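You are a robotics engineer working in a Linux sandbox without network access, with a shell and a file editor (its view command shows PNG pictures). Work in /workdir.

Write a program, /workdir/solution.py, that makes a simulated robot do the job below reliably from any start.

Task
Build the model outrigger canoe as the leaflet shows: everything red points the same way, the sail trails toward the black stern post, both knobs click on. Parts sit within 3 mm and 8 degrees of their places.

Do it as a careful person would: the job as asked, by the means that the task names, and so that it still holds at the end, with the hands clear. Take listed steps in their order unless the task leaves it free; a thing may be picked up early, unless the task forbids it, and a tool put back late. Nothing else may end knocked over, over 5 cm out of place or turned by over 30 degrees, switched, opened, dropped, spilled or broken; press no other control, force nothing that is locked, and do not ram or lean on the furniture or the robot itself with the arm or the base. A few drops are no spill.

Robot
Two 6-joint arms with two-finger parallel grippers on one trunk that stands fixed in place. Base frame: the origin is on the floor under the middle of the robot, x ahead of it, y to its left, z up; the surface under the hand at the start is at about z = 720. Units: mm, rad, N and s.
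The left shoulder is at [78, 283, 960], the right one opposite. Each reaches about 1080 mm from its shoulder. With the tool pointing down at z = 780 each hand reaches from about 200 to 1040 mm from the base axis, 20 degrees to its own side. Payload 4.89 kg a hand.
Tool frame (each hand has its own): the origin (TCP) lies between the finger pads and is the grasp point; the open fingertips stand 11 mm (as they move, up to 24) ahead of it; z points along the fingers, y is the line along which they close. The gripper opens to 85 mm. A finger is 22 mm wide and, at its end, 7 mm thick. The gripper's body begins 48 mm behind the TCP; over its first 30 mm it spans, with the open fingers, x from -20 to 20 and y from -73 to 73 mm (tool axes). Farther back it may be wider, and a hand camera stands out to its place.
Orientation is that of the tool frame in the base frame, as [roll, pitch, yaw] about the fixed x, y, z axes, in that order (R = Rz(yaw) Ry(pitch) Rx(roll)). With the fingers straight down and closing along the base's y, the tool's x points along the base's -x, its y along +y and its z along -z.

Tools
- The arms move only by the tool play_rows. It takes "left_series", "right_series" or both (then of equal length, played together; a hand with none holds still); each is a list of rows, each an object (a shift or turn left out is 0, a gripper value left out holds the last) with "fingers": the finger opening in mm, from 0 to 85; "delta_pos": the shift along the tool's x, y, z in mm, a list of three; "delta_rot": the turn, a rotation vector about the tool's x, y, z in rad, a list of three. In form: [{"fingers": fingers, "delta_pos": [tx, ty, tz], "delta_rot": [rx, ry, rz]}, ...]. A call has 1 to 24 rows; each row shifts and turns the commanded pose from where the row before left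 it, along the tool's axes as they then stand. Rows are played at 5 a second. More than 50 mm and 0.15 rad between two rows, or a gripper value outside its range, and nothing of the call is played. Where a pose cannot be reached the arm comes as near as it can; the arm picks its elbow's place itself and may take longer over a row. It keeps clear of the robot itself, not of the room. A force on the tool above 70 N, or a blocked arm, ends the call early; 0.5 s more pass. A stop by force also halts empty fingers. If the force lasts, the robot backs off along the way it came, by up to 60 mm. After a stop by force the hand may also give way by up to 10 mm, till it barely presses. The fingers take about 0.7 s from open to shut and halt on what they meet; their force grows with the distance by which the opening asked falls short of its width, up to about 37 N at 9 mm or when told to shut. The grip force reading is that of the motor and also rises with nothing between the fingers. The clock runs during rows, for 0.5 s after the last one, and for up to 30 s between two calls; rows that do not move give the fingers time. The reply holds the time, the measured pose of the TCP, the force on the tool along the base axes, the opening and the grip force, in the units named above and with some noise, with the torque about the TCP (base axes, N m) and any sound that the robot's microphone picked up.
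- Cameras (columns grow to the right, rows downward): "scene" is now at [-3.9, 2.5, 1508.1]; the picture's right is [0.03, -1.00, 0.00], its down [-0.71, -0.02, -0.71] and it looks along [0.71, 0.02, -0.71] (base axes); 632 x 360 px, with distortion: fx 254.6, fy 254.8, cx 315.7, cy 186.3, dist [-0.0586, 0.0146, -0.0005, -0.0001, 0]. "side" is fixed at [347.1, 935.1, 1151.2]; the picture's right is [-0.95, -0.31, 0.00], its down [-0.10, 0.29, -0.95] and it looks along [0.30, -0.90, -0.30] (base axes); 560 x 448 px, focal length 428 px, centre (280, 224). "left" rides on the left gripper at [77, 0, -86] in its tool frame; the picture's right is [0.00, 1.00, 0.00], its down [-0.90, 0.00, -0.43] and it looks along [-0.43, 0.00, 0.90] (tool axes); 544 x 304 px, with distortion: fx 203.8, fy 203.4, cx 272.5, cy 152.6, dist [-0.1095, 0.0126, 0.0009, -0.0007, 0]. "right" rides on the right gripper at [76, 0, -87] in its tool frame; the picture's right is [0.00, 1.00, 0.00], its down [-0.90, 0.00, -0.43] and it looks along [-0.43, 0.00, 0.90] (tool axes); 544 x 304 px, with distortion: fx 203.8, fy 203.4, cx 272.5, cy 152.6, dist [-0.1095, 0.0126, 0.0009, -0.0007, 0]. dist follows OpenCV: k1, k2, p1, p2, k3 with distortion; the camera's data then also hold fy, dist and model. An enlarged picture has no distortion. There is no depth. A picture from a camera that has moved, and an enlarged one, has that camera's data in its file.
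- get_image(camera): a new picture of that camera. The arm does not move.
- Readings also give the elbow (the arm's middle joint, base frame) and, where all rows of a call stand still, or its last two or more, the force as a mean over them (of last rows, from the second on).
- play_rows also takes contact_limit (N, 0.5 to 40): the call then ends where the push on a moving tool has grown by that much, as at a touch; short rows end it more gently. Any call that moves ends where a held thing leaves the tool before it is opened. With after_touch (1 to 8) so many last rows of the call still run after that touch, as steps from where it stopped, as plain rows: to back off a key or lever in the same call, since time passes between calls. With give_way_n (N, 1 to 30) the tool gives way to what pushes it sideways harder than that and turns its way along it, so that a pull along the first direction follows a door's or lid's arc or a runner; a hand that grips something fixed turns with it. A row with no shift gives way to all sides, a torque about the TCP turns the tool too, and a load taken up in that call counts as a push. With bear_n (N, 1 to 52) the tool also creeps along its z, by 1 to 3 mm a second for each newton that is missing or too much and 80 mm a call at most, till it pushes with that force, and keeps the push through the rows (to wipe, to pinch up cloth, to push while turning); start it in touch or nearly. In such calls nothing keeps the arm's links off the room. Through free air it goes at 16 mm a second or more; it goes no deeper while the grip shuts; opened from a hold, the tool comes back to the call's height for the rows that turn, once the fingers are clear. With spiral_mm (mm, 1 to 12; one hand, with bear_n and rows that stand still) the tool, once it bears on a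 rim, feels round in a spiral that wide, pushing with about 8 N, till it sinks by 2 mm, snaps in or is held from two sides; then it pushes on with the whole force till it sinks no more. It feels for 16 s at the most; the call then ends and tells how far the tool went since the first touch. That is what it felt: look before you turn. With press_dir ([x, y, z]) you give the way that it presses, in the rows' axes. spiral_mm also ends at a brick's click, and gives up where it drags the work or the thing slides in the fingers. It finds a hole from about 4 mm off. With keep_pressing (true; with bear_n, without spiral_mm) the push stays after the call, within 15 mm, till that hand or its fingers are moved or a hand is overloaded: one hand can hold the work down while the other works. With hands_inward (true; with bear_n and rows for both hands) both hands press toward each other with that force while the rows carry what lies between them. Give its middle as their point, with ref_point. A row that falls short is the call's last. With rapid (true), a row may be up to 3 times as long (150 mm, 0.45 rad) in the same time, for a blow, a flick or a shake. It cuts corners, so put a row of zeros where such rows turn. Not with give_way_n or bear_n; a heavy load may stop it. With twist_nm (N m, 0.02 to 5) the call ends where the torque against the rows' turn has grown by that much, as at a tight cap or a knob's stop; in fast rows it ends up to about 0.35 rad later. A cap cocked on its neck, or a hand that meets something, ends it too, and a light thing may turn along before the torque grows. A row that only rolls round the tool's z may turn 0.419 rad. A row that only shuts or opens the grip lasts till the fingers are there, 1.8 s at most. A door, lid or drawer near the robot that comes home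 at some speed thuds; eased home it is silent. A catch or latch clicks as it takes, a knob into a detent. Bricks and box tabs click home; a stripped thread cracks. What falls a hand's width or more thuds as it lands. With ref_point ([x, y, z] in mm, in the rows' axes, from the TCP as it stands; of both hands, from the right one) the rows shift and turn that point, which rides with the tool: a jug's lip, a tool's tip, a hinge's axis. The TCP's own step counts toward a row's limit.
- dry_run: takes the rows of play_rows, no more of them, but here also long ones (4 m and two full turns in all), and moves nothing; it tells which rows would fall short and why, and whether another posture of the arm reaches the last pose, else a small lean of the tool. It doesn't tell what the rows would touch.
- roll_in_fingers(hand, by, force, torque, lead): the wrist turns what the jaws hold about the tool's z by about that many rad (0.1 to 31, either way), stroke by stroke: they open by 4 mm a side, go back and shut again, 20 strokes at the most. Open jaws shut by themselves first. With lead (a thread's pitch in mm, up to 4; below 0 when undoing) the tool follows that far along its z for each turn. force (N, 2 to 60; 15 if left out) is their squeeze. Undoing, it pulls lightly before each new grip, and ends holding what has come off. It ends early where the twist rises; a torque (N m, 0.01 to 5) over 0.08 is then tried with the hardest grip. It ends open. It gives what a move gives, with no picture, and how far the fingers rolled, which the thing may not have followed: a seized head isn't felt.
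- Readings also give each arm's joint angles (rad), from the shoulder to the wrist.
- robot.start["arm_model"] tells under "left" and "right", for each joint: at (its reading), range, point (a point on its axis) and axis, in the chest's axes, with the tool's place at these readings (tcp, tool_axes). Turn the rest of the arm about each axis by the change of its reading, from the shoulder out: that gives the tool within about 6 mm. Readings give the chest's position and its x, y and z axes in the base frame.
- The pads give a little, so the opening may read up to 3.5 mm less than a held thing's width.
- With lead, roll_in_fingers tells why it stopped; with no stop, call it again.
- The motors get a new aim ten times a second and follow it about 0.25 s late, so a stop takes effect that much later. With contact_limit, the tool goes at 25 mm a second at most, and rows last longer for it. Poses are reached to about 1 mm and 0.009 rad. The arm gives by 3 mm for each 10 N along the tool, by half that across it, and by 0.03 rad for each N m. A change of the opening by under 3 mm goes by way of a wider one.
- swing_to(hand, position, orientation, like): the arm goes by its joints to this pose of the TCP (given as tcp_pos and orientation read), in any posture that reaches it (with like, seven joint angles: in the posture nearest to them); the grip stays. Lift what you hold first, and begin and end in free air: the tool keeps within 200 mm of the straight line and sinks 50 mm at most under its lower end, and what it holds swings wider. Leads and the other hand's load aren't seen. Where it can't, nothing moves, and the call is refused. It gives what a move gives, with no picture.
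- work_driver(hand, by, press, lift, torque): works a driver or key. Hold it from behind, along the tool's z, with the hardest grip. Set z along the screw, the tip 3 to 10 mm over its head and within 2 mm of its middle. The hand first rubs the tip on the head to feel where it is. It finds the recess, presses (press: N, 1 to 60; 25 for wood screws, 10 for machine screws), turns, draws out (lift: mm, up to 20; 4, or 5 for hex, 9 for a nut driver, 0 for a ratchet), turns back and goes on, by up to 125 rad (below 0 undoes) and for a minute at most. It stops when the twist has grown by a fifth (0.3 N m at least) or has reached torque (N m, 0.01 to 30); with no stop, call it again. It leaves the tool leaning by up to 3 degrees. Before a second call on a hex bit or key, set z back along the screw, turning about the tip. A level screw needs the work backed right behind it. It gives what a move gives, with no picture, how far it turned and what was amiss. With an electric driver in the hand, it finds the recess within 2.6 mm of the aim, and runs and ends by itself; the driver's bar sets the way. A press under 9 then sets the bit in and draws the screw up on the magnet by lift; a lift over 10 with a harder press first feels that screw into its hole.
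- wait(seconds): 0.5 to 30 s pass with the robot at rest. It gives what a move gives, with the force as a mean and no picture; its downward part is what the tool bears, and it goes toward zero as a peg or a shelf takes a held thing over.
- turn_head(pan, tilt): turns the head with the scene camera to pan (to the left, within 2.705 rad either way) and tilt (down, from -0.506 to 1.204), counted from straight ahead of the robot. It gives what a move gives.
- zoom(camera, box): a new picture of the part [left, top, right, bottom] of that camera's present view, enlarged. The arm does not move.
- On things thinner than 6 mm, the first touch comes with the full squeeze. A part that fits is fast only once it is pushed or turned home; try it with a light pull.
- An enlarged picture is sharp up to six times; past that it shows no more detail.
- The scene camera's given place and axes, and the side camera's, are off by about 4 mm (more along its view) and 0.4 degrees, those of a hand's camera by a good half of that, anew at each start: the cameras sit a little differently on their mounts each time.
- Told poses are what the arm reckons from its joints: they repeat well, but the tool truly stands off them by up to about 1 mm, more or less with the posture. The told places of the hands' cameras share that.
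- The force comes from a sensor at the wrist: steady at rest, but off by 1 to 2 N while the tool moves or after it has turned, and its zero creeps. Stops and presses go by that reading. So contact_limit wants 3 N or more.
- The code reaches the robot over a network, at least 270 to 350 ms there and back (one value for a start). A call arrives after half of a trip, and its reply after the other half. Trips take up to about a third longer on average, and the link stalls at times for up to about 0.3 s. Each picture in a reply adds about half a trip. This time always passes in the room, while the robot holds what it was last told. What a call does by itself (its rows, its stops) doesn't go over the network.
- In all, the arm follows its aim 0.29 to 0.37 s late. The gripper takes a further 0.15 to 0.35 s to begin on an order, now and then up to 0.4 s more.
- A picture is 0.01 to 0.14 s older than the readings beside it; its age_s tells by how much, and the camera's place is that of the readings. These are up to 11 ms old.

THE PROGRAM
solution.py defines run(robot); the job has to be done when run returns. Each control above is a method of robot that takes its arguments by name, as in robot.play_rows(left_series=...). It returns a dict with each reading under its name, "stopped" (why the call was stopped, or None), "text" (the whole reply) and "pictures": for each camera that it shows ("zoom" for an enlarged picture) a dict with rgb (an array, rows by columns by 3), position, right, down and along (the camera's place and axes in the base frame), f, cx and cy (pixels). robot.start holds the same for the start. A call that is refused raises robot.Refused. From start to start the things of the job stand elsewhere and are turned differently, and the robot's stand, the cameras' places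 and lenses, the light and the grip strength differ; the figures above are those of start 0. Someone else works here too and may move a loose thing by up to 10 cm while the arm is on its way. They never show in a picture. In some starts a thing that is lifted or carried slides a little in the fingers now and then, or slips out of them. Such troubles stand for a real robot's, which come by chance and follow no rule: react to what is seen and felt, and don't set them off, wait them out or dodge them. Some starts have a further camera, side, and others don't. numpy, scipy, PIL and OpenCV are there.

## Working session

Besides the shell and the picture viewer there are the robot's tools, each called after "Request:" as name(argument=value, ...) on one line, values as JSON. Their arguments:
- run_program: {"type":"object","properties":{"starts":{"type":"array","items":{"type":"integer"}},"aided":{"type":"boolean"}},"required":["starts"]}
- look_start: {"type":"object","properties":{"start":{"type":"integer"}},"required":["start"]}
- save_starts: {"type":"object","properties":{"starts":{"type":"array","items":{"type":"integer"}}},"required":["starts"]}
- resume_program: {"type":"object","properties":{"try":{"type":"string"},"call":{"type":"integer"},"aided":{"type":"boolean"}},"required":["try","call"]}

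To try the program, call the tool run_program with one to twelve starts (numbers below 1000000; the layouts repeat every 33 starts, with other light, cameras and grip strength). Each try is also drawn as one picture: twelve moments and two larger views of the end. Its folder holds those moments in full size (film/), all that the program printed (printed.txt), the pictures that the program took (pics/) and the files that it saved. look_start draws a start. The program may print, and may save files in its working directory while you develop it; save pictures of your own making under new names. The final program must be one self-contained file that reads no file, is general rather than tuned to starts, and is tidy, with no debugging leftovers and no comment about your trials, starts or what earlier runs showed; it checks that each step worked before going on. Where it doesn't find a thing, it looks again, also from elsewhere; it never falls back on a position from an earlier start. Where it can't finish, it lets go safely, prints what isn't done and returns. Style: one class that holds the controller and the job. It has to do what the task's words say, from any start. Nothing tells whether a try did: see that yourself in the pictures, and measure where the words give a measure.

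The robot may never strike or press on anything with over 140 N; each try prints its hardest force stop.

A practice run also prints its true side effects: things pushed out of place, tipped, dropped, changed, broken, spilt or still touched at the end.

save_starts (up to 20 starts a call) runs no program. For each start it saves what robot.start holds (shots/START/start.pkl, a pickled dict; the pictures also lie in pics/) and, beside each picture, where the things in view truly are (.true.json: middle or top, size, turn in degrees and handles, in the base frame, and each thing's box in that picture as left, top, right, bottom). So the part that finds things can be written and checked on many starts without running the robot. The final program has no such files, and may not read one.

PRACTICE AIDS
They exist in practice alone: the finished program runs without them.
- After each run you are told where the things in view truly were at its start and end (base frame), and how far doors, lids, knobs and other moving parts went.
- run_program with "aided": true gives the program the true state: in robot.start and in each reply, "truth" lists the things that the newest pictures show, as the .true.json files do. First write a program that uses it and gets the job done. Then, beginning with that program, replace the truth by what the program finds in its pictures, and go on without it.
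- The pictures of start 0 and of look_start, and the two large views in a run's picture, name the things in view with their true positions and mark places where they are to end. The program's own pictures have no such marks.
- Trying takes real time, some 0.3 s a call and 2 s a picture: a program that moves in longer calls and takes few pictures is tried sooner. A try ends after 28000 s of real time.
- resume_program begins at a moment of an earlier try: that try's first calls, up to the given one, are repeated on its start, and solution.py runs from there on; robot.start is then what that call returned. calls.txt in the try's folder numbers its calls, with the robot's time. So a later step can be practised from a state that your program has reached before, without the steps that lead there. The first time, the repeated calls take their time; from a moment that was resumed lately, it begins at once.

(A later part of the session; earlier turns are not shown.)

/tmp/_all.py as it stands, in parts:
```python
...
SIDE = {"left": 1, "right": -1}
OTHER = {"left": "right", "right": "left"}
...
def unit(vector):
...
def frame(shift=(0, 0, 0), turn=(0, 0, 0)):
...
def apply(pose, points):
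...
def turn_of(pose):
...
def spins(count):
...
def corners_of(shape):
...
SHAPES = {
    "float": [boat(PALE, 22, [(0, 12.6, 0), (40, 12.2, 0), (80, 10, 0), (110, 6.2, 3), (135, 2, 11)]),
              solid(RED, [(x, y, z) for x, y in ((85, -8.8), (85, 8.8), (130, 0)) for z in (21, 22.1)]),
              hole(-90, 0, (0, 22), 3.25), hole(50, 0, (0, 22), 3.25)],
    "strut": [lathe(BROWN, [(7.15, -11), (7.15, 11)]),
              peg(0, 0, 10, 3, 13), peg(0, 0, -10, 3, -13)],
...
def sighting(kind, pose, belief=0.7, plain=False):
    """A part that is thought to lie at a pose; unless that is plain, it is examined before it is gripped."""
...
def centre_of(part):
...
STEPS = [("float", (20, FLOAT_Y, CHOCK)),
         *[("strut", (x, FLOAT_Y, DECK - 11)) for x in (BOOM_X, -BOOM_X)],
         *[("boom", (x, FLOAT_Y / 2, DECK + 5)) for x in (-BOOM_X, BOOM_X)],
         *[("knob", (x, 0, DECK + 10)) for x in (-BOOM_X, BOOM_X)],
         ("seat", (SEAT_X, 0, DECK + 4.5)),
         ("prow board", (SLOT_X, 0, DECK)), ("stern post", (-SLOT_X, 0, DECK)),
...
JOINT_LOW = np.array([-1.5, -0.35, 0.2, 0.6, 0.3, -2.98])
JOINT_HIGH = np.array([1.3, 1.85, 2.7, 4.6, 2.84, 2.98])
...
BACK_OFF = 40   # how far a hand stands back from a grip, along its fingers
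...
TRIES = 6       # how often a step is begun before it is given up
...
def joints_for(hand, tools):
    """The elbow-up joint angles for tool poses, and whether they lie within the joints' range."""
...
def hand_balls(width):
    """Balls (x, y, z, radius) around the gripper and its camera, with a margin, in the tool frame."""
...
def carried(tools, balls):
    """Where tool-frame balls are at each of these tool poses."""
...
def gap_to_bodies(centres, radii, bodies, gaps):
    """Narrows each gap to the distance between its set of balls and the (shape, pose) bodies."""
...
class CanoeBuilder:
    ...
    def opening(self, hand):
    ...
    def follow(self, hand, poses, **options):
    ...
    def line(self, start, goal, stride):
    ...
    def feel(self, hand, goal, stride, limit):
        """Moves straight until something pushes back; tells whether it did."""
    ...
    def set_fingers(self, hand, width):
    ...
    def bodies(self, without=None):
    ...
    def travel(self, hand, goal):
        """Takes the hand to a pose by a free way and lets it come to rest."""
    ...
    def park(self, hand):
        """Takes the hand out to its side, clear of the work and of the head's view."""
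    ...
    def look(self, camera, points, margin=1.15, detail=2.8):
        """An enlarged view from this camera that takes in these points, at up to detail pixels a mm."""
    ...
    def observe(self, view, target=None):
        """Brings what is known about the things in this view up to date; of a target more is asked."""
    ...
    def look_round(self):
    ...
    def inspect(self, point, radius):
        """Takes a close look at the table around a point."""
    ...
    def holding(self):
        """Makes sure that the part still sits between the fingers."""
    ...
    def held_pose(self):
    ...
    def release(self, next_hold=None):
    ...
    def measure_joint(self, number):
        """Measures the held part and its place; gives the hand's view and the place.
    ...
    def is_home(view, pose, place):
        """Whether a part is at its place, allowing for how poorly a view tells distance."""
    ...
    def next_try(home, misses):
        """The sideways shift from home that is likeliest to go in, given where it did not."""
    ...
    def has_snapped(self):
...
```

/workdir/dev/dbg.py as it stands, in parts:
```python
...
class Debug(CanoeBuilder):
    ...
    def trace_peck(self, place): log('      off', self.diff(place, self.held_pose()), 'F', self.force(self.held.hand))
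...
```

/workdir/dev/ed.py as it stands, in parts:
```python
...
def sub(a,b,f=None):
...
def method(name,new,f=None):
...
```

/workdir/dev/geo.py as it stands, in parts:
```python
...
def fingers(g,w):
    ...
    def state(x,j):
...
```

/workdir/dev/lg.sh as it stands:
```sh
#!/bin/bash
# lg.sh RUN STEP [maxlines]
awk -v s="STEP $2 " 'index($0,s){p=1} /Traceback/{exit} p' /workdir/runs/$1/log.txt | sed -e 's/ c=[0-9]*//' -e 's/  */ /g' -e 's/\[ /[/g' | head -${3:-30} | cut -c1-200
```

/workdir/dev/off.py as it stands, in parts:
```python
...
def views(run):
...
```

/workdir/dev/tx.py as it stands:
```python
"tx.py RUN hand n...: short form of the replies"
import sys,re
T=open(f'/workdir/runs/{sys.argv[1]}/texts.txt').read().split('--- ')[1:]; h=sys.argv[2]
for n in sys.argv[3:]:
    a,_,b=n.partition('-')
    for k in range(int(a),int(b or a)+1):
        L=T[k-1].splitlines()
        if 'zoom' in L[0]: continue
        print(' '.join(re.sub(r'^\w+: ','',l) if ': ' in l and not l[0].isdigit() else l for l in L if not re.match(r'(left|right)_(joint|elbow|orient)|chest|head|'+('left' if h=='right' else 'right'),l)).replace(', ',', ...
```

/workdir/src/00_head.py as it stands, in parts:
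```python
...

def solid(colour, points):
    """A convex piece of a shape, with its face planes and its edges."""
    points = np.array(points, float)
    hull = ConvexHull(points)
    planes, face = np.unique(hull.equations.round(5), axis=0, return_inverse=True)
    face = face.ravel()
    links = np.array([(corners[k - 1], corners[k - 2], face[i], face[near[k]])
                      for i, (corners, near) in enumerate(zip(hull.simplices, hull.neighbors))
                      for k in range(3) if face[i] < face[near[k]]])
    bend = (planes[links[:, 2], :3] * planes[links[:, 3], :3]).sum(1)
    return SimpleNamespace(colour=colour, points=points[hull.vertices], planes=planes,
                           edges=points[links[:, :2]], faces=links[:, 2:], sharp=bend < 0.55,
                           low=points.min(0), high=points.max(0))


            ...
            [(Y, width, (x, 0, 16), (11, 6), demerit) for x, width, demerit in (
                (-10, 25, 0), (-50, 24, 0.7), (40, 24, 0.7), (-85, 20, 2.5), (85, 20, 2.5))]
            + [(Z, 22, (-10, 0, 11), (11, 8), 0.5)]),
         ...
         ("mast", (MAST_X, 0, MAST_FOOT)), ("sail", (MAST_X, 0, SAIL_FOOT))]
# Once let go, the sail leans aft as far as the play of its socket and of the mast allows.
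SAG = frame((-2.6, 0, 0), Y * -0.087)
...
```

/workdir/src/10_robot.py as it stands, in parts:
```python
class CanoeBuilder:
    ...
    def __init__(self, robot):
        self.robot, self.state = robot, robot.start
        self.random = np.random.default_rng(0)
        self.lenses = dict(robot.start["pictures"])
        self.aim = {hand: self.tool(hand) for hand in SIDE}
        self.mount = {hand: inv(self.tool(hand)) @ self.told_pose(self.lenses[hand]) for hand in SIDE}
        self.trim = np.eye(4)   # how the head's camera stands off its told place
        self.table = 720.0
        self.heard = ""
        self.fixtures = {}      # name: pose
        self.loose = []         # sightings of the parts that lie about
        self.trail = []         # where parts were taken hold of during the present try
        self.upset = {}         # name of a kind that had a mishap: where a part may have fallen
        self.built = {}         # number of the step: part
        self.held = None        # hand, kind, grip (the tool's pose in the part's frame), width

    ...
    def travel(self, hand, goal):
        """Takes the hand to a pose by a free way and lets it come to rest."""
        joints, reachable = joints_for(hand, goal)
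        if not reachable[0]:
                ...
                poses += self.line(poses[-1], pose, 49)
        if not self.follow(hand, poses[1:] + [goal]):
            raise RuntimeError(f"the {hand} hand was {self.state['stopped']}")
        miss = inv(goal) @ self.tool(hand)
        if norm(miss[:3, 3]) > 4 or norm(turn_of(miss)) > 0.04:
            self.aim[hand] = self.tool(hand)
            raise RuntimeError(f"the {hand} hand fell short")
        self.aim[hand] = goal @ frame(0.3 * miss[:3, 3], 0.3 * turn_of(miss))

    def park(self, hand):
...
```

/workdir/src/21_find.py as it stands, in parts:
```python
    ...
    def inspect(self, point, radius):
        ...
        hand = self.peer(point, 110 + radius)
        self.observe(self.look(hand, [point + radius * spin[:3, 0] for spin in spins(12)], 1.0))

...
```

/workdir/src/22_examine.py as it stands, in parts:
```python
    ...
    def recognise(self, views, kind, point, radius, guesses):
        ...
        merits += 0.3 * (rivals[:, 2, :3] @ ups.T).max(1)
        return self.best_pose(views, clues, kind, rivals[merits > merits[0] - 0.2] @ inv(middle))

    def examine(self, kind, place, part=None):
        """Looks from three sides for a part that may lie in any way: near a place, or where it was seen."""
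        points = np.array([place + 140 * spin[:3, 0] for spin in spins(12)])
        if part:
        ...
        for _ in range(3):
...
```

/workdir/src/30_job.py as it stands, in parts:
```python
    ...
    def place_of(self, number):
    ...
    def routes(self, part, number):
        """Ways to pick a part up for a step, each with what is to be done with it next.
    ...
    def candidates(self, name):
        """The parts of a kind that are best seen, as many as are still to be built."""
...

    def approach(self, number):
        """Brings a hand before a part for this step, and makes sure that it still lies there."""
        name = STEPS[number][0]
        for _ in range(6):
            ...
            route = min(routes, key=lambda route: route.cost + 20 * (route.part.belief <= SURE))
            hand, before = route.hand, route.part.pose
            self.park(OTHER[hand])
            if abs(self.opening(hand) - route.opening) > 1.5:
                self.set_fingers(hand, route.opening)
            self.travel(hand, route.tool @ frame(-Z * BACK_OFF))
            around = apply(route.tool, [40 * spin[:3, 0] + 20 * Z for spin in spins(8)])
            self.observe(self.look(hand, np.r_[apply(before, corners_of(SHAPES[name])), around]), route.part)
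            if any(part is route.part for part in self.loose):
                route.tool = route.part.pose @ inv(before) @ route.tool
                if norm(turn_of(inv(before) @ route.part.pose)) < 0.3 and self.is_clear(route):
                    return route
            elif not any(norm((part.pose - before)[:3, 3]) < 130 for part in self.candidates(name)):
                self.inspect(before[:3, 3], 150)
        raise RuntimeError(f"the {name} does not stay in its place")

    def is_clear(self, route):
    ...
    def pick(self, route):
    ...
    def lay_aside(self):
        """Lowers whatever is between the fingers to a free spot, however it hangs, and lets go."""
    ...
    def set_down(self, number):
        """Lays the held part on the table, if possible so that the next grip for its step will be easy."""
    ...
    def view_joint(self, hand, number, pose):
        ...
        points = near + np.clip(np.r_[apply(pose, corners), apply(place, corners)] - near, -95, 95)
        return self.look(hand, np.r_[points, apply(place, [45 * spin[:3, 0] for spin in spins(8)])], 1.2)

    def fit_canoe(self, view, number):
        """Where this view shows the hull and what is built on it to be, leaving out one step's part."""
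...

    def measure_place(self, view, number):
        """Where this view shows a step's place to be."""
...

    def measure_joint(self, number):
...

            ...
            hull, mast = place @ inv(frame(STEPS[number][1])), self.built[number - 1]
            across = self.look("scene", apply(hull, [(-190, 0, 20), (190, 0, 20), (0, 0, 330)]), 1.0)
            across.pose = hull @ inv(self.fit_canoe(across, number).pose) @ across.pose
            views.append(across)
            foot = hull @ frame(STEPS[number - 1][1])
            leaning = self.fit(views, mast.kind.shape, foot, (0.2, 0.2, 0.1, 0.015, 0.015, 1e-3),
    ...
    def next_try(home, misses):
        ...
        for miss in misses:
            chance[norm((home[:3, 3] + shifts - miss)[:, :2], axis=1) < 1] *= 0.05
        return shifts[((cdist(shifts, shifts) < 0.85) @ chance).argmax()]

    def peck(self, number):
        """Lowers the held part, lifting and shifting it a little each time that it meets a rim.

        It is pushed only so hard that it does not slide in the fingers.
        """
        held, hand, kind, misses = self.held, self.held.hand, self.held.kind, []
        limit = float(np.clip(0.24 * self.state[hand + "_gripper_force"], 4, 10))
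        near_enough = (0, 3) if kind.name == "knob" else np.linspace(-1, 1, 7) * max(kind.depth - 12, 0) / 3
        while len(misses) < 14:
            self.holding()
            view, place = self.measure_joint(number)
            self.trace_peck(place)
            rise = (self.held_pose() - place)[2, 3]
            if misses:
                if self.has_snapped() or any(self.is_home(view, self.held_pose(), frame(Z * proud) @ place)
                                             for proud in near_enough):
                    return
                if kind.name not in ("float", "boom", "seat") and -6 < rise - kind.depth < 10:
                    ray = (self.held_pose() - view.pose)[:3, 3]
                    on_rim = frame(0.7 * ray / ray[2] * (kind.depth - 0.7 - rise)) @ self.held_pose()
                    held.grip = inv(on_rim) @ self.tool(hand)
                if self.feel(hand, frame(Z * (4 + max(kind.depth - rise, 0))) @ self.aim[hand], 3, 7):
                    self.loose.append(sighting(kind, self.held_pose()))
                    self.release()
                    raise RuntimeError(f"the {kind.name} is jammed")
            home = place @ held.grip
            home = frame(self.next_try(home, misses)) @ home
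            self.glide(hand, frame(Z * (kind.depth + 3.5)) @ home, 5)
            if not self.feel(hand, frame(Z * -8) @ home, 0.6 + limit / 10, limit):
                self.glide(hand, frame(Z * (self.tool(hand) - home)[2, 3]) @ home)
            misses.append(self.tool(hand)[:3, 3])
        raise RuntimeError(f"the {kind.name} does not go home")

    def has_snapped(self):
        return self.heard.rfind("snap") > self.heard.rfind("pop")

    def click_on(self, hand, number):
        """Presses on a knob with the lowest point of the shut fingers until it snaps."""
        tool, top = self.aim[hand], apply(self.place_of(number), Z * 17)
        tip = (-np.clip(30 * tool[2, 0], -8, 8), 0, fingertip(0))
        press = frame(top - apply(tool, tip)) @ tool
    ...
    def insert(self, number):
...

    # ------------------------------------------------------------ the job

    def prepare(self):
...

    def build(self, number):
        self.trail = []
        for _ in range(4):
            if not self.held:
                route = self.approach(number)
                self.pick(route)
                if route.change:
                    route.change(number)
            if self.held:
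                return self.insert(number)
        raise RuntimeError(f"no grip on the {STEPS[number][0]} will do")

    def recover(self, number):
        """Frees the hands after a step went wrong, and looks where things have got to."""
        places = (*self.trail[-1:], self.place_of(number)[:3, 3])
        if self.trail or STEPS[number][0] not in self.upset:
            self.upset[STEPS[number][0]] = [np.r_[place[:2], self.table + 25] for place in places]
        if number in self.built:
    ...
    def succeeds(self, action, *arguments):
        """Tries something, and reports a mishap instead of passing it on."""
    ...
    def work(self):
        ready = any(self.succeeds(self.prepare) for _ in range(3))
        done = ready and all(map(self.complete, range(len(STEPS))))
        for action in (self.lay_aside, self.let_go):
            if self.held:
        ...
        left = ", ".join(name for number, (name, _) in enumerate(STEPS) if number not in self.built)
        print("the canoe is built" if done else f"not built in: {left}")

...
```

```bash
cd /workdir && bash dev/lg.sh 016_start17 5 200 | grep -v "^ off\| hand \[\|^ [a-z]" | head -24| cut -c1-170;  python3 dev/tx.py 016_start17 right 186-191 | cut -c1-120; for s in 13 18 19 33 36; do echo "-- $s"; bash dev/lg.sh 016_start$s 11 14 | grep -v "grasped" | sed 's/err0 [^]]*\]//' | cut -c1-150; done
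```

```text
[182 t=412] STEP 5 knob
[185 t=419] PICK knob right cost 1.2 None w 19 tilt 0 at [764.7 -318.8 728.3] b 0.96 err [-0.3 0.2 0.3]
[188 t=426] grasped right w 18.7 miss [-0.2,0.4,-1.2] [0.2,0.1,-0.4]° F [-0.2, -0.3, 0.2]
[190 t=429] TROUBLE the knob has slipped ['build', 'pick', 'pick', 'holding']
 [191] stopped: stopped in row 1 (right hand): the held thing left the tool; the commanded pose is now the measured one
[191 t=430] TROUBLE the right hand was stopped in row 1 (right hand): the held thing left the tool; the commanded pose is now the measured one ['recover', 'look_round', '
[201] t=435 cpu=69 looked round missing []
[207 t=463] EXAMINED knob close [857. -462. 728.] merits ['0.81', '0.16'] at [856.8 -463.7 728.3] up [-0. 0. -1.] flat err [-0.2 0.3 0.3] yaw 51 tilt 180
[210 t=484] PICK knob right cost 1.5 None w 19 tilt 0 at [836. -334.5 728.3] b 0.95 err [-0. 0.5 0.3]
[213 t=491] grasped right w 18.7 miss [0.6,0.2,0.1] [-0.2,0.0,-0.1]° F [0.5, 0.6, -0.2]
 [220] heard snap
[224 t=513] VERIFY True [-0.1,0.0,0.0] [0.1,0.1,0.1]° b 0.78 seen 1.00 goal-truth [-0.1 -0.4 -0.6] yaw 123 tilt 0 | hull [0.2,0.0,-0.3] s0.82
[224 t=513] STEP 6 knob
[227 t=522] PICK knob right cost 17.7 set_down w 19 tilt 30 at [857.2 -463.7 728.4] b 0.93 err [0.2 0.3 0.4]
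[230 t=528] grasped right w 17.6 miss [-0.1,0.4,0.8] [0.2,-0.1,0.0]° F [-0.2, -0.1, 1.0]
[244 t=571] EXAMINED knob close [465. 19. 729.] merits ['0.74', '0.22'] at [465.2 19.6 729. ] up [-0.4 -0.9 0.1] flat err [0.2 -0.4 0. ] yaw 170 tilt 87
[247 t=592] PICK knob left cost 6.0 None w 19 tilt 60 at [465.3 19.6 729.5] b 0.90 err [0.3 -0.4 0.5]
[250 t=598] grasped left w 18.7 miss [-0.2,-0.7,-0.1] [0.0,0.1,0.0]° F [0.4, -0.0, -0.9]
[284 t=659] CLICK_ON
 [287] heard snap
[291 t=670] VERIFY True [0.0,0.1,0.2] [-0.1,0.0,0.1]° b 0.87 seen 1.00 goal-truth [0. -0. -0.6] yaw -170 tilt 0 | hull [0.3,0.1,0.0] s0.71
[291 t=670] STEP 7 seat
[295 t=682] PICK seat right cost 4.5 None w 62 tilt 1 at [549.7 -384.7 724. ] b 0.74 err [-0.3 0.3 0. ]
[298 t=690] grasped right w 61.9 miss [0.7,-0.5,1.0] [0.1,-0.3,0.2]° F [2.4, -1.5, 5.3]
186 play_rows {}  420.8 [764.7,-318.6,777.6] [-1.5,0.0,1.0] [0.01,-0.19,0.0] 28.8 0.0 right joints allow a turn about th
187 play_rows {'contact_limit': 8}  423.6 [765.1,-318.5,745.0] [0.0,0.1,0.4] [0.0,-0.01,0.01] 28.8 0.0 right joints allo
188 play_rows {}  425.6 [765.1,-318.6,745.0] [-0.3,0.2,0.2] right_mean force: [-0.25,0.16,0.14] [-0.01,-0.05,0.0] 18.7 3
189 play_rows {'contact_limit': 9}  427.6 [765.4,-318.7,767.1] [0.1,0.1,-0.6] [-0.03,0.0,-0.02] 18.7 32.7 right joints a
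190 play_rows {}  429.1 [765.2,-318.6,790.2] [-0.1,-0.3,-1.1] [0.03,-0.01,-0.03] 5.9 0.0 right joints allow a turn about
191 play_rows {}  430.2 [765.3,-318.9,790.1] [0.2,-0.5,0.1] [0.06,0.04,0.0] 5.9 0.2 right joints allow a turn about the 
-- 13
[269 t=595] STEP 11 sail
[274 t=612] PICK sail right cost 7.0 None w 18.0 tilt 38 at [885. 242.8 855.1] b 0.94 err [-2. 1.8 0.1]
 mast [0.6,0.7,0.0] [-0.4,0.3,0.0]° s0.64 err [-1.3 -1.5 0.1] across s0.76
[283 t=628] hand [-0.1,-0.2,0.3] [-0.1,-2.2,-1.2]° s0.39 w 18.0  err [-1.1 -2.3 15.4] yaw -89 tilt 1 | hull [0.7,-1.1,-0.6] s0.72
 off [-1.8,0.5,45.9] [0.9,2.4,1.1]° F [0.1, -0.2, 2.1]
 mast [2.8,0.5,0.0] [-0.2,1.5,0.0]° s0.63 err [-0.7 -0.4 -0.1] across s0.76
[287 t=637] hand [8.4,0.4,9.8] [-1.4,-4.8,-0.7]° s0.75 w 18.0  err [-1.1 -1.7 -0.1] yaw -88 tilt 4 | hull [-0.2,-0.3,-0.8] s0.71
 off [-1.1,-0.6,0.3] [-0.6,4.7,1.5]° F [0.7, 0.3, 1.9]
[290 t=643] VERIFY True [-0.6,0.4,0.0] [0.2,-0.3,0.1]° b 0.78 seen 0.36 goal-truth [-0.3 -2. 0.6] yaw -88 tilt 5 | hull [-0.1,0.0,-0.8] s0.76
[292 t=649] VERIFY True [-0.1,0.5,0.0] [0.3,-0.6,1.2]° b 0.62 seen 1.00 goal-truth [1.5 -2.4 0.6] yaw -88 tilt 5 | hull [0.4,1.7,-0.3] s0.73
[294 t=652] VERIFY True [-0.9,0.5,0.2] [0.4,-0.5,1.6]° b 0.83 seen 0.98 goal-truth [2. -2.3 0.6] yaw -88 tilt 5 | hull [-0.1,0.4,-0.5] s0.76
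-- 18
[233 t=534] STEP 11 sail
[238 t=544] PICK sail left cost 16.9 hand_over w 6.6 tilt 18 at [911.4 300.4 853.9] b 0.64 err [-0.6 -0.6 -1.1]
[249 t=569] hand [0.0,0.9,-1.3] [-1.1,-0.3,2.6]° s0.64 w 6.8  err [-0.1 -0.5 -1.3] yaw -95 tilt 46 | hull [-0.4,0.1,-0.3] s0.69
 mast [-0.8,0.3,0.0] [-0.2,-0.4,0.0]° s0.76 err [0.5 0.1 -0.6] across s0.75
[259 t=590] hand [0.1,0.3,-1.2] [0.6,1.5,1.0]° s0.79 w 17.1  err [1. 0.6 -1.1] yaw -92 tilt 1 | hull [0.2,0.6,-0.8] s0.74
 off [0.1,-2.6,43.3] [-1.2,-0.9,-0.6]° F [0.2, 1.4, 0.1]
 mast [-0.9,0.4,0.0] [-0.2,-0.5,0.0]° s0.87 err [0.3 0.9 -0.1] across s0.77
[264 t=602] hand [-0.6,-0.2,0.5] [0.3,-0.2,-0.1]° s0.70 w 16.7  err [0.5 1. -0.4] yaw -91 tilt 1 | hull [-0.8,-0.3,-0.2] s0.72
 off [0.4,-0.8,-0.4] [0.6,0.3,0.2]° F [-0.5, 0.3, 1.1]
[267 t=608] VERIFY True [-0.1,0.4,0.3] [0.6,-0.3,-0.4]° b 0.85 seen 0.32 goal-truth [0.3 0.1 -0.9] yaw -92 tilt 5 | hull [0.3,0.0,-0.8] s0.67
[270 t=619] VERIFY True [0.1,-1.6,0.0] [0.0,0.4,-1.5]° b 0.54 seen 1.00 goal-truth [0.5 -1.3 -0.9] yaw -92 tilt 5 | hull [1.5,0.4,0.0] s0.64
-- 19
[269 t=610] STEP 11 sail
[272 t=619] PICK sail left cost 18.1 hand_over w 6.6 tilt 28 at [947.9 392.9 855.3] b 0.91 err [-0.1 0.9 0.3]
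[283 t=643] hand [-0.7,1.4,0.6] [7.3,-0.2,13.5]° s0.80 w 6.8  err [-0.5 0.5 -0.8] yaw -111 tilt 44 | hull [0.2,-0.1,0.6] s0.65
 mast [-0.4,0.1,0.0] [-0.1,-0.2,0.0]° s0.73 err [0.2 0. 0.4] across s0.71
[293 t=664] hand [0.1,0.4,-0.1] [1.7,1.8,1.5]° s0.76 w 16.8  err [-0. 1.1 0.1] yaw -94 tilt 1 | hull [0.2,-0.5,-0.6] s0.75
 off [0.0,0.2,43.8] [-1.4,-1.2,-2.3]° F [0.2, 0.2, 0.0]
 mast [1.3,-0.5,0.0] [0.3,0.7,0.0]° s0.79 err [0.4 -0.4 0.8] across s0.71
[298 t=675] hand [0.0,-0.4,-0.1] [1.5,-0.4,0.3]° s0.74 w 16.8  err [0.1 0. -0.4] yaw -92 tilt 1 | hull [0.5,0.5,-0.2] s0.70
 off [-0.2,0.5,-0.3] [0.8,0.4,-1.5]° F [-0.3, -0.2, 2.0]
[301 t=681] VERIFY True [-0.1,0.5,0.5] [0.0,0.4,-0.2]° b 0.86 seen 0.39 goal-truth [-2.7 1.1 -0.1] yaw -94 tilt 5 | hull [-0.8,-0.5,-0.6] s0.74
[304 t=691] VERIFY True [0.3,0.2,0.2] [0.5,0.0,-3.1]° b 0.53 seen 1.00 goal-truth [-1.1 0.4 -0.1] yaw -94 tilt 5 | hull [0.7,1.6,0.0] s0.73
-- 33
[352 t=838] STEP 11 sail
[356 t=846] PICK sail left cost 16.4 hand_over w 6.6 tilt 8 at [854.1 387.7 854.3] b 0.76 err [-0.9 -0.3 -0.7]
[367 t=872] hand [3.4,-1.2,0.0] [0.8,0.9,-3.2]° s0.67 w 6.8  err [-0.3 0.5 -0.7] yaw -86 tilt 22 | hull [0.1,0.0,-0.7] s0.75
 mast [-0.3,0.0,0.0] [0.0,-0.1,0.0]° s0.64 err [0.2 0.1 0.5] across s0.66
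[377 t=892] hand [0.2,0.1,-1.1] [0.0,0.1,0.1]° s0.72 w 18.0  err [0.7 -0.5 0.1] yaw -89 tilt 1 | hull [0.3,-0.1,-0.5] s0.67
 off [0.6,-0.4,43.8] [0.0,-0.1,-0.1]° F [0.2, -0.1, 0.6]
 mast [0.9,0.1,0.0] [0.0,0.5,0.0]° s0.67 err [-0.8 0.5 0.4] across s0.67
[382 t=904] hand [0.1,0.2,0.0] [0.0,0.0,0.2]° s0.70 w 18.0  err [0.2 -0.1 0.1] yaw -89 tilt 1 | hull [-0.1,0.0,-0.6] s0.62
 off [-0.3,-0.1,-0.1] [0.1,0.0,-0.2]° F [-0.0, -0.6, 1.2]
[385 t=910] VERIFY True [-0.8,0.1,-0.5] [0.3,-0.8,0.0]° b 0.72 seen 0.33 goal-truth [0.6 1. -0.1] yaw -89 tilt 5 | hull [0.0,-0.4,-0.5] s0.67
[388 t=920] VERIFY True [0.2,0.3,-0.1] [0.0,0.3,1.1]° b 0.57 seen 1.00 goal-truth [0.5 2.2 -0.1] yaw -89 tilt 5 | hull [-1.2,-0.3,-0.3] s0.75
-- 36
[243 t=542] STEP 11 sail
[246 t=549] PICK sail left cost 17.0 hand_over w 6.6 tilt 18 at [906. 338.2 855.5] b 0.86 err [1. 0.2 0.5]
[257 t=574] hand [1.4,-0.4,0.7] [-0.2,1.1,0.5]° s0.60 w 6.8  err [1. 0.8 0.8] yaw -90 tilt 45 | hull [0.0,0.0,-0.2] s0.73
 mast [0.8,-0.4,0.0] [0.2,0.4,0.0]° s0.73 err [-0.2 -0.1 0.9] across s0.73
[267 t=596] hand [0.4,0.2,-2.4] [0.4,0.4,0.7]° s0.78 w 16.7  err [-0.6 -1.7 0.9] yaw -93 tilt 1 | hull [-0.4,-0.3,-0.1] s0.71
 off [0.9,-0.4,42.3] [-0.8,-0.1,-0.8]° F [0.2, 0.4, 0.2]
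 mast [-0.3,0.2,0.0] [-0.1,-0.2,0.0]° s0.79 err [-0.9 0.1 0.8] across s0.74
[273 t=608] hand [0.0,0.0,0.0] [0.6,0.1,0.4]° s0.74 w 16.7  err [-1.2 -1. 0.4] yaw -92 tilt 1 | hull [0.3,-0.1,-0.1] s0.65
 off [-0.7,0.1,-0.1] [0.0,-0.2,-0.9]° F [-0.1, -0.2, 2.0]
[276 t=614] VERIFY True [-0.5,1.1,0.4] [-0.3,-0.1,-0.8]° b 0.80 seen 0.33 goal-truth [-2.8 1.3 -0.1] yaw -92 tilt 5 | hull [-0.4,0.3,-0.4] s0.62
[279 t=624] VERIFY True [0.2,0.9,0.3] [-0.2,0.5,-2.0]° b 0.50 seen 1.00 goal-truth [-2.9 1.2 -0.1] yaw -92 tilt 5 | hull [0.1,-0.4,-0.1] s0.74
```

```bash
cd /workdir && ls runs/016_start36/film
```

```text
00_0s.png
01_22s.png
02_48s.png
03_83s.png
04_112s.png
05_151s.png
06_193s.png
07_244s.png
08_309s.png
09_411s.png
10_512s.png
11_630s.png
```

View /workdir/runs/016_start36/film.png

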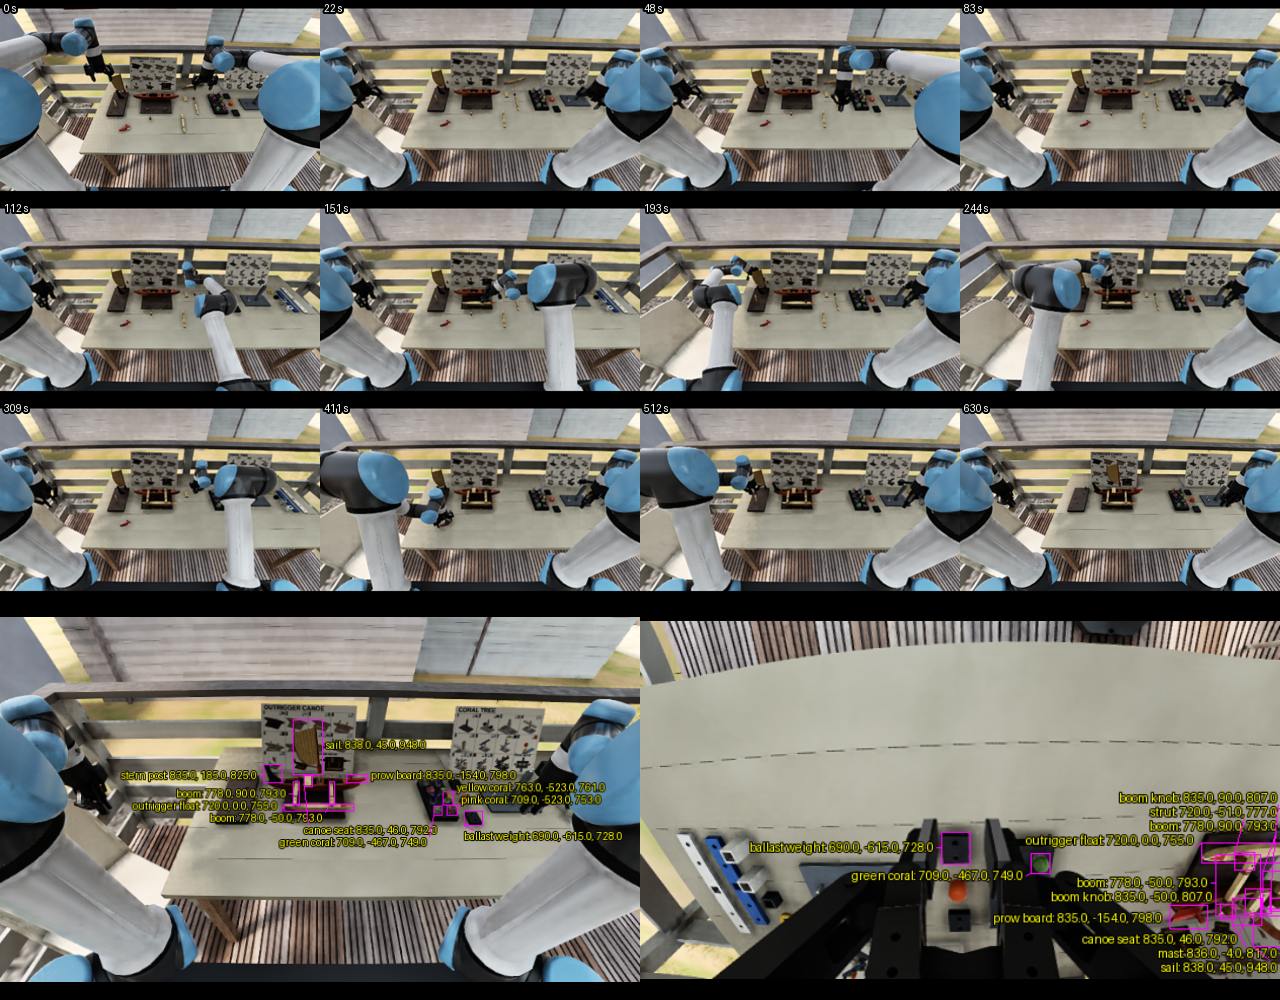

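```bash
cd /workdir && cat > /tmp/e.py <<'EOF'
exec(open('dev/ed.py').read())
method('glide','''
    def move(self, hand, poses):
        """Moves through free air, comes to rest, and corrects the aim by where the hand then stands.

        The arm rounds its poses, so only a part of a small miss is put down to the aim.
        """
        if not self.follow(hand, poses + poses[-1:]):
            raise RuntimeError(f"the {hand} hand was {self.state['stopped']}")
        goal, tool = poses[-1], self.tool(hand)
        shift, turn = (tool - goal)[:3, 3], turn_of(tool @ inv(goal))
        if norm(shift) > 6 or norm(turn) > 0.05:
            raise RuntimeError(f"the {hand} hand fell short")
        self.aim[hand] = frame(turn=turn - 0.75 * np.clip(turn, -0.006, 0.006)) @ goal
        self.aim[hand][:3, 3] = tool[:3, 3] - 0.7 * np.clip(shift, -0.6, 0.6)

    def glide(self, hand, goal, stride=15):
        self.move(hand, self.line(self.aim[hand], goal, stride))
''')
sub('''        if not self.follow(hand, poses[1:] + [goal]):
            raise RuntimeError(f"the {hand} hand was {self.state['stopped']}")
        miss = inv(goal) @ self.tool(hand)
        if norm(miss[:3, 3]) > 4 or norm(turn_of(miss)) > 0.04:
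            self.aim[hand] = self.tool(hand)
            raise RuntimeError(f"the {hand} hand fell short")
        self.aim[hand] = goal @ frame(0.3 * miss[:3, 3], 0.3 * turn_of(miss))
''','''        self.move(hand, poses[1:])
''')
sub('merits > merits[0] - 0.2','merits > merits.max() - 0.2')
EOF
python3 /tmp/e.py; python3 dev/tx.py 016_start33 left 139-145 164-170 | sed 's/left joints allow[^]]*\]//' | cut -c1-330; grep -A16 "^--- 140 " runs/016_start33/texts.txt | tail -5 | cut -c1-400
```

```text
139 play_rows {'contact_limit': 7}  351.1 [739.2,138.7,832.7] [0.0,0.1,-0.7] [-0.01,0.05,-0.03] 14.0 30.3 
140 play_rows {}  352.8 [739.5,139.7,829.5] [-0.2,-0.1,-0.2] [0.04,-0.01,-0.04] 14.0 29.3 left hand out of reach,approached as far as the arm can: row 3 (row 3: joint 3 at its end (1 is at the shoulder); short by 3.0 mm and 0.105 rad) 
141 play_rows {'contact_limit': 7.055999999999999}  358.4 [743.7,139.7,804.0] [-1.9,0.2,1.2] [0.0,-0.1,0.02] 14.0 29.4  stopped in row 24 (left hand): the force on the tool changed by as much as was asked; the commanded pose now lies on the row's line,as far along as 
143 play_rows {'contact_limit': 7}  362.0 [740.0,139.5,828.3] [0.6,-0.2,-0.6] [0.02,0.1,-0.04] 14.0 30.1 
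144 play_rows {}  363.2 [739.4,140.5,828.0] [0.4,-0.3,0.2] [0.03,-0.01,-0.05] 14.0 29.9 left hand out of reach,approached as far as the arm can: row 1 (row 1: joint 3 at its end (1 is at the shoulder); short by 3.0 mm and 0.105 rad) 
145 play_rows {'contact_limit': 7.055999999999999}  369.1 [744.6,140.6,803.9] [-0.1,-0.5,1.2] [0.02,-0.06,-0.01] 14.0 29.7  stopped in row 24 (left hand): the force on the tool changed by as much as was asked; the commanded pose now lies on the row's line,as far along
164 play_rows {}  413.7 [739.3,141.0,823.8] [0.1,0.3,-0.6] [-0.03,0.04,0.02] 14.0 29.7 
165 play_rows {'contact_limit': 7.055999999999999}  418.7 [744.6,141.6,804.2] [-0.6,0.1,1.0] [-0.01,-0.04,0.01] 14.0 30.4  stopped in row 21 (left hand): the force on the tool changed by as much as was asked; the commanded pose now lies on the row's line,as far along 
166 play_rows {'contact_limit': 9}  421.3 [733.3,141.2,842.3] [-0.1,0.2,-0.9] [-0.01,0.08,-0.01] 14.0 29.4 
167 play_rows {}  426.4 [455.4,600.2,904.8] [2.2,1.5,-2.8] [-0.26,0.16,-0.08] 14.0 29.7 
168 play_rows {'contact_limit': 9}  429.0 [455.4,600.2,944.9] [-0.5,-0.3,-0.2] [0.03,-0.07,0.01] 14.0 30.1 
169 play_rows {}  430.9 [500.1,599.9,991.3] [-0.5,-0.2,0.1] [0.04,-0.07,-0.02] 14.0 29.8 
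170 turn_head {'pan': 0.0,'tilt': 0.8}  432.3 [500.1,600.0,991.1] [-0.8,0.1,-0.1] [0.0,-0.11,-0.01] 14.0 30.2
right_orientation: [-3.14, 0.002, 0.468]
right_contact_force: [-0.8, -0.9, -1.3]
right_ft_torque: [0.16, -0.07, -0.05]
right_grip_width: 33.2
right_gripper_force: 0.1
```

```bash
cd /workdir && cat > /tmp/e.py <<'EOF'
exec(open('dev/ed.py').read())
sub('''        if norm(shift) > 6 or norm(turn) > 0.05:
            raise RuntimeError(f"the {hand} hand fell short")
''','')
sub('''0.7 * np.clip(shift, -0.6, 0.6)
''','''0.7 * np.clip(shift, -0.6, 0.6)
        if norm(shift) > 6 or norm(turn) > 0.05:
            raise RuntimeError(f"the {hand} hand fell short")
''')
sub('''(-85, 20, 2.5), (85, 20, 2.5))]''','''(-85, 20, 2.5), (85, 20, 2.5),
                (-112, 14, 4.5), (112, 14, 4.5))]''')
method('is_clear','''
    def is_clear(self, hand, tool, opening, without, slack):
        """Whether the hand reaches a pose and fits there, give or take some slack."""
        balls = hand_balls(opening)
        tools = np.array([tool @ frame(-Z * back) for back in (0, BACK_OFF / 2)])
        joints = joints_for(hand, tools)[0]
        return (np.minimum(joints - JOINT_LOW, JOINT_HIGH - joints).min() > -0.12 and gap_to_bodies(
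            carried(tools, balls), balls[:, 3], self.bodies(without), np.ones(2)).min() > -slack)
''')
sub('''                if norm(turn_of(inv(before) @ route.part.pose)) < 0.3 and self.is_clear(route):''',
'''                if (norm(turn_of(inv(before) @ route.part.pose)) < 0.3
                        and self.is_clear(hand, route.tool, route.opening, route.part, 1)):''')
method('peck','''
    def peck(self, number):
        """Lowers the held part, lifting and shifting it a little each time that it meets a rim.

        It is pushed only so hard that it does not slide in the fingers.
        """
        held, hand, kind, misses = self.held, self.held.hand, self.held.kind, []
        limit = float(np.clip(0.24 * self.state[hand + "_gripper_force"], 4, 10))
        while len(misses) < 12:
            self.holding()
            grip = held.grip
            view, place = self.measure_joint(number)
            self.trace_peck(place)
            if norm((held.grip - grip)[:3, 3]) > 1.2:
                misses = [miss @ inv(grip) @ held.grip for miss in misses]
            if misses:
                if self.has_snapped() or self.is_seated(view, place, lenient=len(misses) > 2):
                    return
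                self.lift_off(view, place)
            home = place @ held.grip
            home = frame(self.next_try(home, misses)) @ home
            above = frame(Z * (kind.depth + 3.5)) @ home
            if not self.is_clear(hand, above, held.width, None, 3):
                raise RuntimeError(f"the {kind.name} has turned too far in the fingers")
            self.glide(hand, above, 5)
            if norm((self.aim[hand] - above)[:2, 3]) > 0.3:
                self.glide(hand, above)
            if not self.feel(hand, frame(Z * -8) @ home, 0.6 + limit / 10, limit):
                self.glide(hand, frame(Z * (self.tool(hand) - home)[2, 3]) @ home)
            misses.append(self.tool(hand))
        raise RuntimeError(f"the {kind.name} does not go home")

    def is_seated(self, view, place, lenient):
        """Whether the held part is so far home that it will slide the rest of the way by itself."""
        kind = self.held.kind
        spare = max(kind.depth - 12, 0) / 3
        heights = np.linspace(-spare, kind.depth / 3.5 if lenient or kind.name == "knob" else spare, 7)
        return any(self.is_home(view, self.held_pose(), frame(Z * height) @ place) for height in heights)

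    def lift_off(self, view, place):
        """Lifts the held part off a rim, whose height tells how far from the camera the part really is."""
        held, hand, kind, pose = self.held, self.held.hand, self.held.kind, self.held_pose()
        sunk, ray = kind.depth - (pose - place)[2, 3], (pose - view.pose)[:3, 3]
        if kind.name not in ("float", "boom", "seat") and -10 < sunk < 6:
            held.grip = inv(frame(0.7 * ray / ray[2] * (sunk - 0.7)) @ pose) @ self.tool(hand)
        if self.feel(hand, frame(Z * (4 + max(sunk, 0))) @ self.aim[hand], 3, 7):
            self.loose.append(sighting(kind, self.held_pose()))
            self.release()
            raise RuntimeError(f"the {kind.name} is jammed")
''')
sub('''chance[norm((home[:3, 3] + shifts - miss)[:, :2], axis=1) < 1] *= 0.05''','''chance[norm(shifts[:, :2] + (home - miss)[:2, 3], axis=1) < 1] *= 0.05''')
EOF
python3 /tmp/e.py; python3 dev/pecks.py knob '016*' | tail -2; python3 dev/pecks.py prow '016*' | tail -n +10; bash dev/lg.sh 016_start17 6 40 | grep " hand \[\|stopped" | sed 's/err0 [^]]*\]//' | cut -c1-150 | head -9
```

```text
sail [(1, 11)]
016_start17 ['[0.7,-0.1,6.0] [0.5,-0.2,0.1]°', '[0.2,0.4,14.2] [0.0,-0.1,0.1]°', '[-0.1,0.9,11.4] [0.4,-0.2,0.1]°', '[0.5,0.3,5.7] [0.6,-0.6,0.1]°', '[0.4,-0.1,13.4] [-3.4,2.5,-0.6]°', '[-0.5,0.5,11.6] [0.6,-0.1,0.0]°']
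016_start13 ['[1.1,-0.1,8.7] [0.0,-0.2,0.1]°', '[-0.1,-0.1,0.9] [0.0,0.6,0.2]°']
016_start33 ['[0.9,0.4,9.3] [0.0,0.2,0.3]°', '[-0.3,-0.4,0.2] [0.0,0.2,-0.2]°']
016_start36 ['[-0.4,0.4,11.2] [0.2,0.4,-0.4]°', '[0.9,0.1,-0.7] [-0.2,0.0,0.0]°']
[255 t=609] hand [0.5,-0.2,0.3] [0.0,-0.5,0.1]° s0.39 w 18.7  err [-0.3 0.2 0.2] yaw -173 tilt 3 | hull [-0.2,0.0,0.0] s0.72
[258 t=615] hand [0.0,0.1,-0.1] [0.0,-0.5,0.0]° s0.47 w 18.7  err [0.1 0.3 0.3] yaw -173 tilt 3 | hull [-0.2,0.2,-0.1] s0.72
[262 t=621] hand [0.1,0.0,0.1] [0.0,0.3,0.0]° s0.30 w 18.7  err [-5.3 1.9 2.4] yaw -173 tilt 3 | hull [-0.1,-0.1,-0.2] s0.73
[266 t=627] hand [0.0,0.0,-0.1] [0.0,-0.4,0.0]° s0.42 w 18.7  err [-0.7 0.1 -0.3] yaw -173 tilt 3 | hull [0.1,0.1,-0.1] s0.73
[270 t=634] hand [-0.1,0.1,-0.2] [0.0,-0.5,0.0]° s0.47 w 18.7  err [1.5 -0.2 -0. ] yaw -173 tilt 3 | hull [-0.2,-0.1,0.0] s0.72
[274 t=640] hand [0.4,0.0,0.6] [-1.1,4.1,1.3]° s0.53 w 18.7  err [-5.2 1.5 1.6] yaw -173 tilt 2 | hull [-0.1,0.1,-0.2] s0.72
[278 t=646] hand [-0.3,0.0,-0.3] [0.0,-0.7,0.0]° s0.34 w 18.7  err [-0.4 0.8 -0.3] yaw -172 tilt 6 | hull [0.0,-0.2,-0.2] s0.72
[282 t=654] hand [-0.4,0.0,-0.3] [0.0,-0.1,-0.1]° s0.33 w 18.7  err [1.8 -0.7 -0.9] yaw -172 tilt 6 | hull [0.0,-0.3,-0.6] s0.59
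[303 t=700] hand [-0.1,0.0,0.2] [-0.1,0.2,0.1]° s0.86 w 61.9  err [-0. 0.4 -0.7] yaw 90 tilt 1 | hull [0.3,-0.1,0.0] s0.71
```

```bash
cd /workdir && cat > /tmp/e.py <<'EOF'
exec(open('dev/ed.py').read())
sub('''        heights = np.linspace(-spare, kind.depth / 3.5 if lenient or kind.name == "knob" else spare, 7)
        return any(self.is_home(view, self.held_pose(), frame(Z * height) @ place) for height in heights)''',
'''        proud = SNAP if kind.name == "knob" else kind.depth / 3.5 if lenient else spare
        return any(self.is_home(view, self.held_pose(), frame(Z * height) @ place)
                   for height in np.linspace(-spare, proud, 7))''')
sub('''(pose - view.pose)[:3, 3]
        if kind.name not in ("float", "boom", "seat") and -10 < sunk < 6:
            held.grip = inv(frame(0.7 * ray / ray[2] * (sunk - 0.7)) @ pose) @ self.tool(hand)''',
'''unit((view.pose - pose)[:3, 3])
        if kind.name not in ("float", "boom", "seat") and -10 < sunk < 2 + 5 * ray[2]:
            held.grip = inv(frame(min(2 * ray[2], 0.9) * (sunk - 0.7) * ray) @ pose) @ self.tool(hand)''')
sub('''# Once let go''','''# For each step, the earlier steps whose parts carry its own.
CARRIERS = {1: [0], 2: [0], 3: [0, 2], 4: [0, 1], 5: [0, 2, 3], 6: [0, 1, 4], 11: [10]}
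SNAP = 5.3      # how far a knob stands proud until it clicks on
# Once let go''')
sub('''            hand, before = route.hand, route.part.pose
            self.park(OTHER[hand])
            if abs(self.opening(hand) - route.opening) > 1.5:
                self.set_fingers(hand, route.opening)
            self.travel(hand, route.tool @ frame(-Z * BACK_OFF))
            around = apply(route.tool, [40 * spin[:3, 0] + 20 * Z for spin in spins(8)])
            self.observe(self.look(hand, np.r_[apply(before, corners_of(SHAPES[name])), around]), route.part)
            if any(part is route.part for part in self.loose):
                route.tool = route.part.pose @ inv(before) @ route.tool
                if (norm(turn_of(inv(before) @ route.part.pose)) < 0.3
                        and self.is_clear(hand, route.tool, route.opening, route.part, 1)):
                    return route
            elif not any(norm((part.pose - before)[:3, 3]) < 130 for part in self.candidates(name)):
                self.inspect(before[:3, 3], 150)
''','''            if self.line_up(route):
                return route
            if all(norm(centre_of(part) - centre_of(route.part)) > 130 for part in self.candidates(name)):
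                self.inspect(centre_of(route.part), 150)
''')
sub('''    def approach(self, number):
        """Brings a hand before a part for this step, and makes sure that it still lies there."""
''','''    def line_up(self, route):
        """Brings the hand before its part and looks; tells whether that still lies there within reach."""
        hand, part, before = route.hand, route.part, route.part.pose
        self.park(OTHER[hand])
        if abs(self.opening(hand) - route.opening) > 1.5:
            self.set_fingers(hand, route.opening)
        self.travel(hand, route.tool @ frame(-Z * BACK_OFF))
        around = apply(route.tool, ring(Z * 20, 40))
        self.observe(self.look(hand, np.r_[apply(before, corners_of(part.kind.shape)), around]), part)
        route.tool = part.pose @ inv(before) @ route.tool
        return (id(part) in map(id, self.loose) and norm(turn_of(inv(before) @ part.pose)) < 0.3
                and self.is_clear(hand, route.tool, route.opening, part, 1))

    def approach(self, number):
        """Chooses a part and a route for this step, and lines a hand up with it."""
''')
sub('''def solid(''','''def ring(centre, radius):
    return np.array([centre + radius * spin[:3, 0] for spin in spins(12)])


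def solid(''')
sub('''[point + radius * spin[:3, 0] for spin in spins(12)], 1.0))''','''ring(point, radius), 1.0))''')
sub('''np.array([place + 140 * spin[:3, 0] for spin in spins(12)])''','''ring(place, 140)''')
sub('''apply(place, [45 * spin[:3, 0] for spin in spins(8)])''','''ring(place[:3, 3], 45)''')
sub('''    # ------------------------------------------------------------ the job
''','''    def review(self):
        """Checks everything built so far, and takes off again what stands over a part that has gone astray."""
        for hand in SIDE:
            self.park(hand)
        view = self.view_canoe(min(self.built))
        for number in sorted(self.built):
            if not self.succeeds(self.verify, number, view, 1):
                self.suspect(number)
        for number in sorted(self.built, reverse=True):
            if any(carrier not in self.built for carrier in CARRIERS.get(number, ())):
                part = self.built.pop(number)
                self.loose.append(part)
                route = min(self.routes(part, number), key=lambda route: route.cost, default=None)
                if route and self.line_up(route):
                    self.pick(route)
                    self.set_down(number)

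    # ------------------------------------------------------------ the job
''')
sub('''            across = self.look("scene", apply(hull, [(-190, 0, 20), (190, 0, 20), (0, 0, 330)]), 1.0)
            across.pose = hull @ inv(self.fit_canoe(across, number).pose) @ across.pose
            views.append(across)
''','''            views.append(self.view_canoe(number))
''')
sub('''    def measure_place(self''','''    def view_canoe(self, number):
        """The head's view of the canoe, with the camera's place corrected by where it shows the hull."""
        hull = self.fixtures["hull"]
        view = self.look("scene", apply(hull, [(-200, -130, 10), (200, -130, 10), (0, 0, 340)]), 1.0)
        view.pose = hull @ inv(self.fit_canoe(view, number).pose) @ view.pose
        return view

    def measure_place(self''')
method('recover','''
    def suspect(self, number):
        """Notes where the part of a step that went wrong may have fallen."""
        name, places = STEPS[number][0], (*self.trail[-1:], self.place_of(number)[:3, 3])
        if self.trail or name not in self.upset:
            self.upset[name] = [np.r_[place[:2], self.table + 25] for place in places]

    def recover(self, number):
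        """Frees the hands after a step went wrong, and looks where things have got to."""
        self.suspect(number)
        if self.held:
            self.succeeds(self.park, OTHER[self.held.hand])
            self.feel(self.held.hand, frame(Z * 40) @ self.aim[self.held.hand], 5, 9)
        for hand in SIDE:
            self.succeeds(self.park, hand)
        self.look_round()
        if self.held:
            self.succeeds(self.holding)
        if self.held:
            self.set_down([name for name, _ in STEPS].index(self.held.kind.name))
        if self.built:
            self.review()
''')
method('complete','''
    def advance(self):
        """Does the first step of the leaflet that is not done, or clears up after it has gone wrong."""
        number = min(set(range(len(STEPS))) - set(self.built))
        self.tries[number] += 1
        if not self.succeeds(self.build, number):
            self.succeeds(self.recover, number)
''')
method('build','''
    def build(self, number):
        """Builds one part in. All is checked before the knobs lock it, and again at the end."""
        self.trail = []
        if self.held:
            self.lay_aside()
        while not self.held:
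            if len(self.trail) > 4:
                raise RuntimeError(f"no grip on the {STEPS[number][0]} will do")
            route = self.approach(number)
            self.pick(route)
            if route.change:
                route.change(number)
        self.insert(number)
        if len(self.built) == len(STEPS) or (STEPS[number][0], STEPS[number + 1][0]) == ("boom", "knob"):
            self.review()
''')
sub('''        done = ready and all(map(self.complete, range(len(STEPS))))
''','''        while ready and len(self.built) < len(STEPS) and max(self.tries) < TRIES:
            self.advance()
''')
sub('''print("the canoe is built" if done else f"not built in: {left}")''','''print(f"not built in: {left}" if left else "the canoe is built")''')
sub('''        self.held = None        # hand''','''        self.tries = [0] * len(STEPS)
        self.held = None        # hand''')
EOF
python3 /tmp/e.py; grep -n "def verify" -A18 src/30_job.py
```

```text
470:    def verify(self, number, view, needed):
471-        """Checks that so many of up to three views show a part in its place; if not, it counts as loose again."""
472-        part, views = self.built[number], [view]
473-        corners = apply(part.pose, corners_of(part.kind.shape))
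474-        while (needed := needed - self.is_built(views[-1], number)) and len(views) < 3:
475-            hand = self.peer(apply(part.pose, middle_of(part.kind.shape)), 130 + 0.7 * np.ptp(corners, axis=0).max(),
476-                             part, views)
477-            views.append(self.look(hand, np.r_[corners + 35, corners - 35], 1.0))
478-        if needed:
479-            del self.built[number]
480-            found = self.fit(views, part.kind.shape, part.pose, (4, 4, 6, 0.07, 0.07, 0.15), self.bodies(), part.pose)
481-            if found.support > 0.45:
482-                self.loose.append(sighting(part.kind, found.pose))
483-            raise RuntimeError(f"the {part.kind.name} is not in its place")
484-
485-    def review(self):
486-        """Checks everything built so far, and takes off again what stands over a part that has gone astray."""
487-        for hand in SIDE:
488-            self.park(hand)
```

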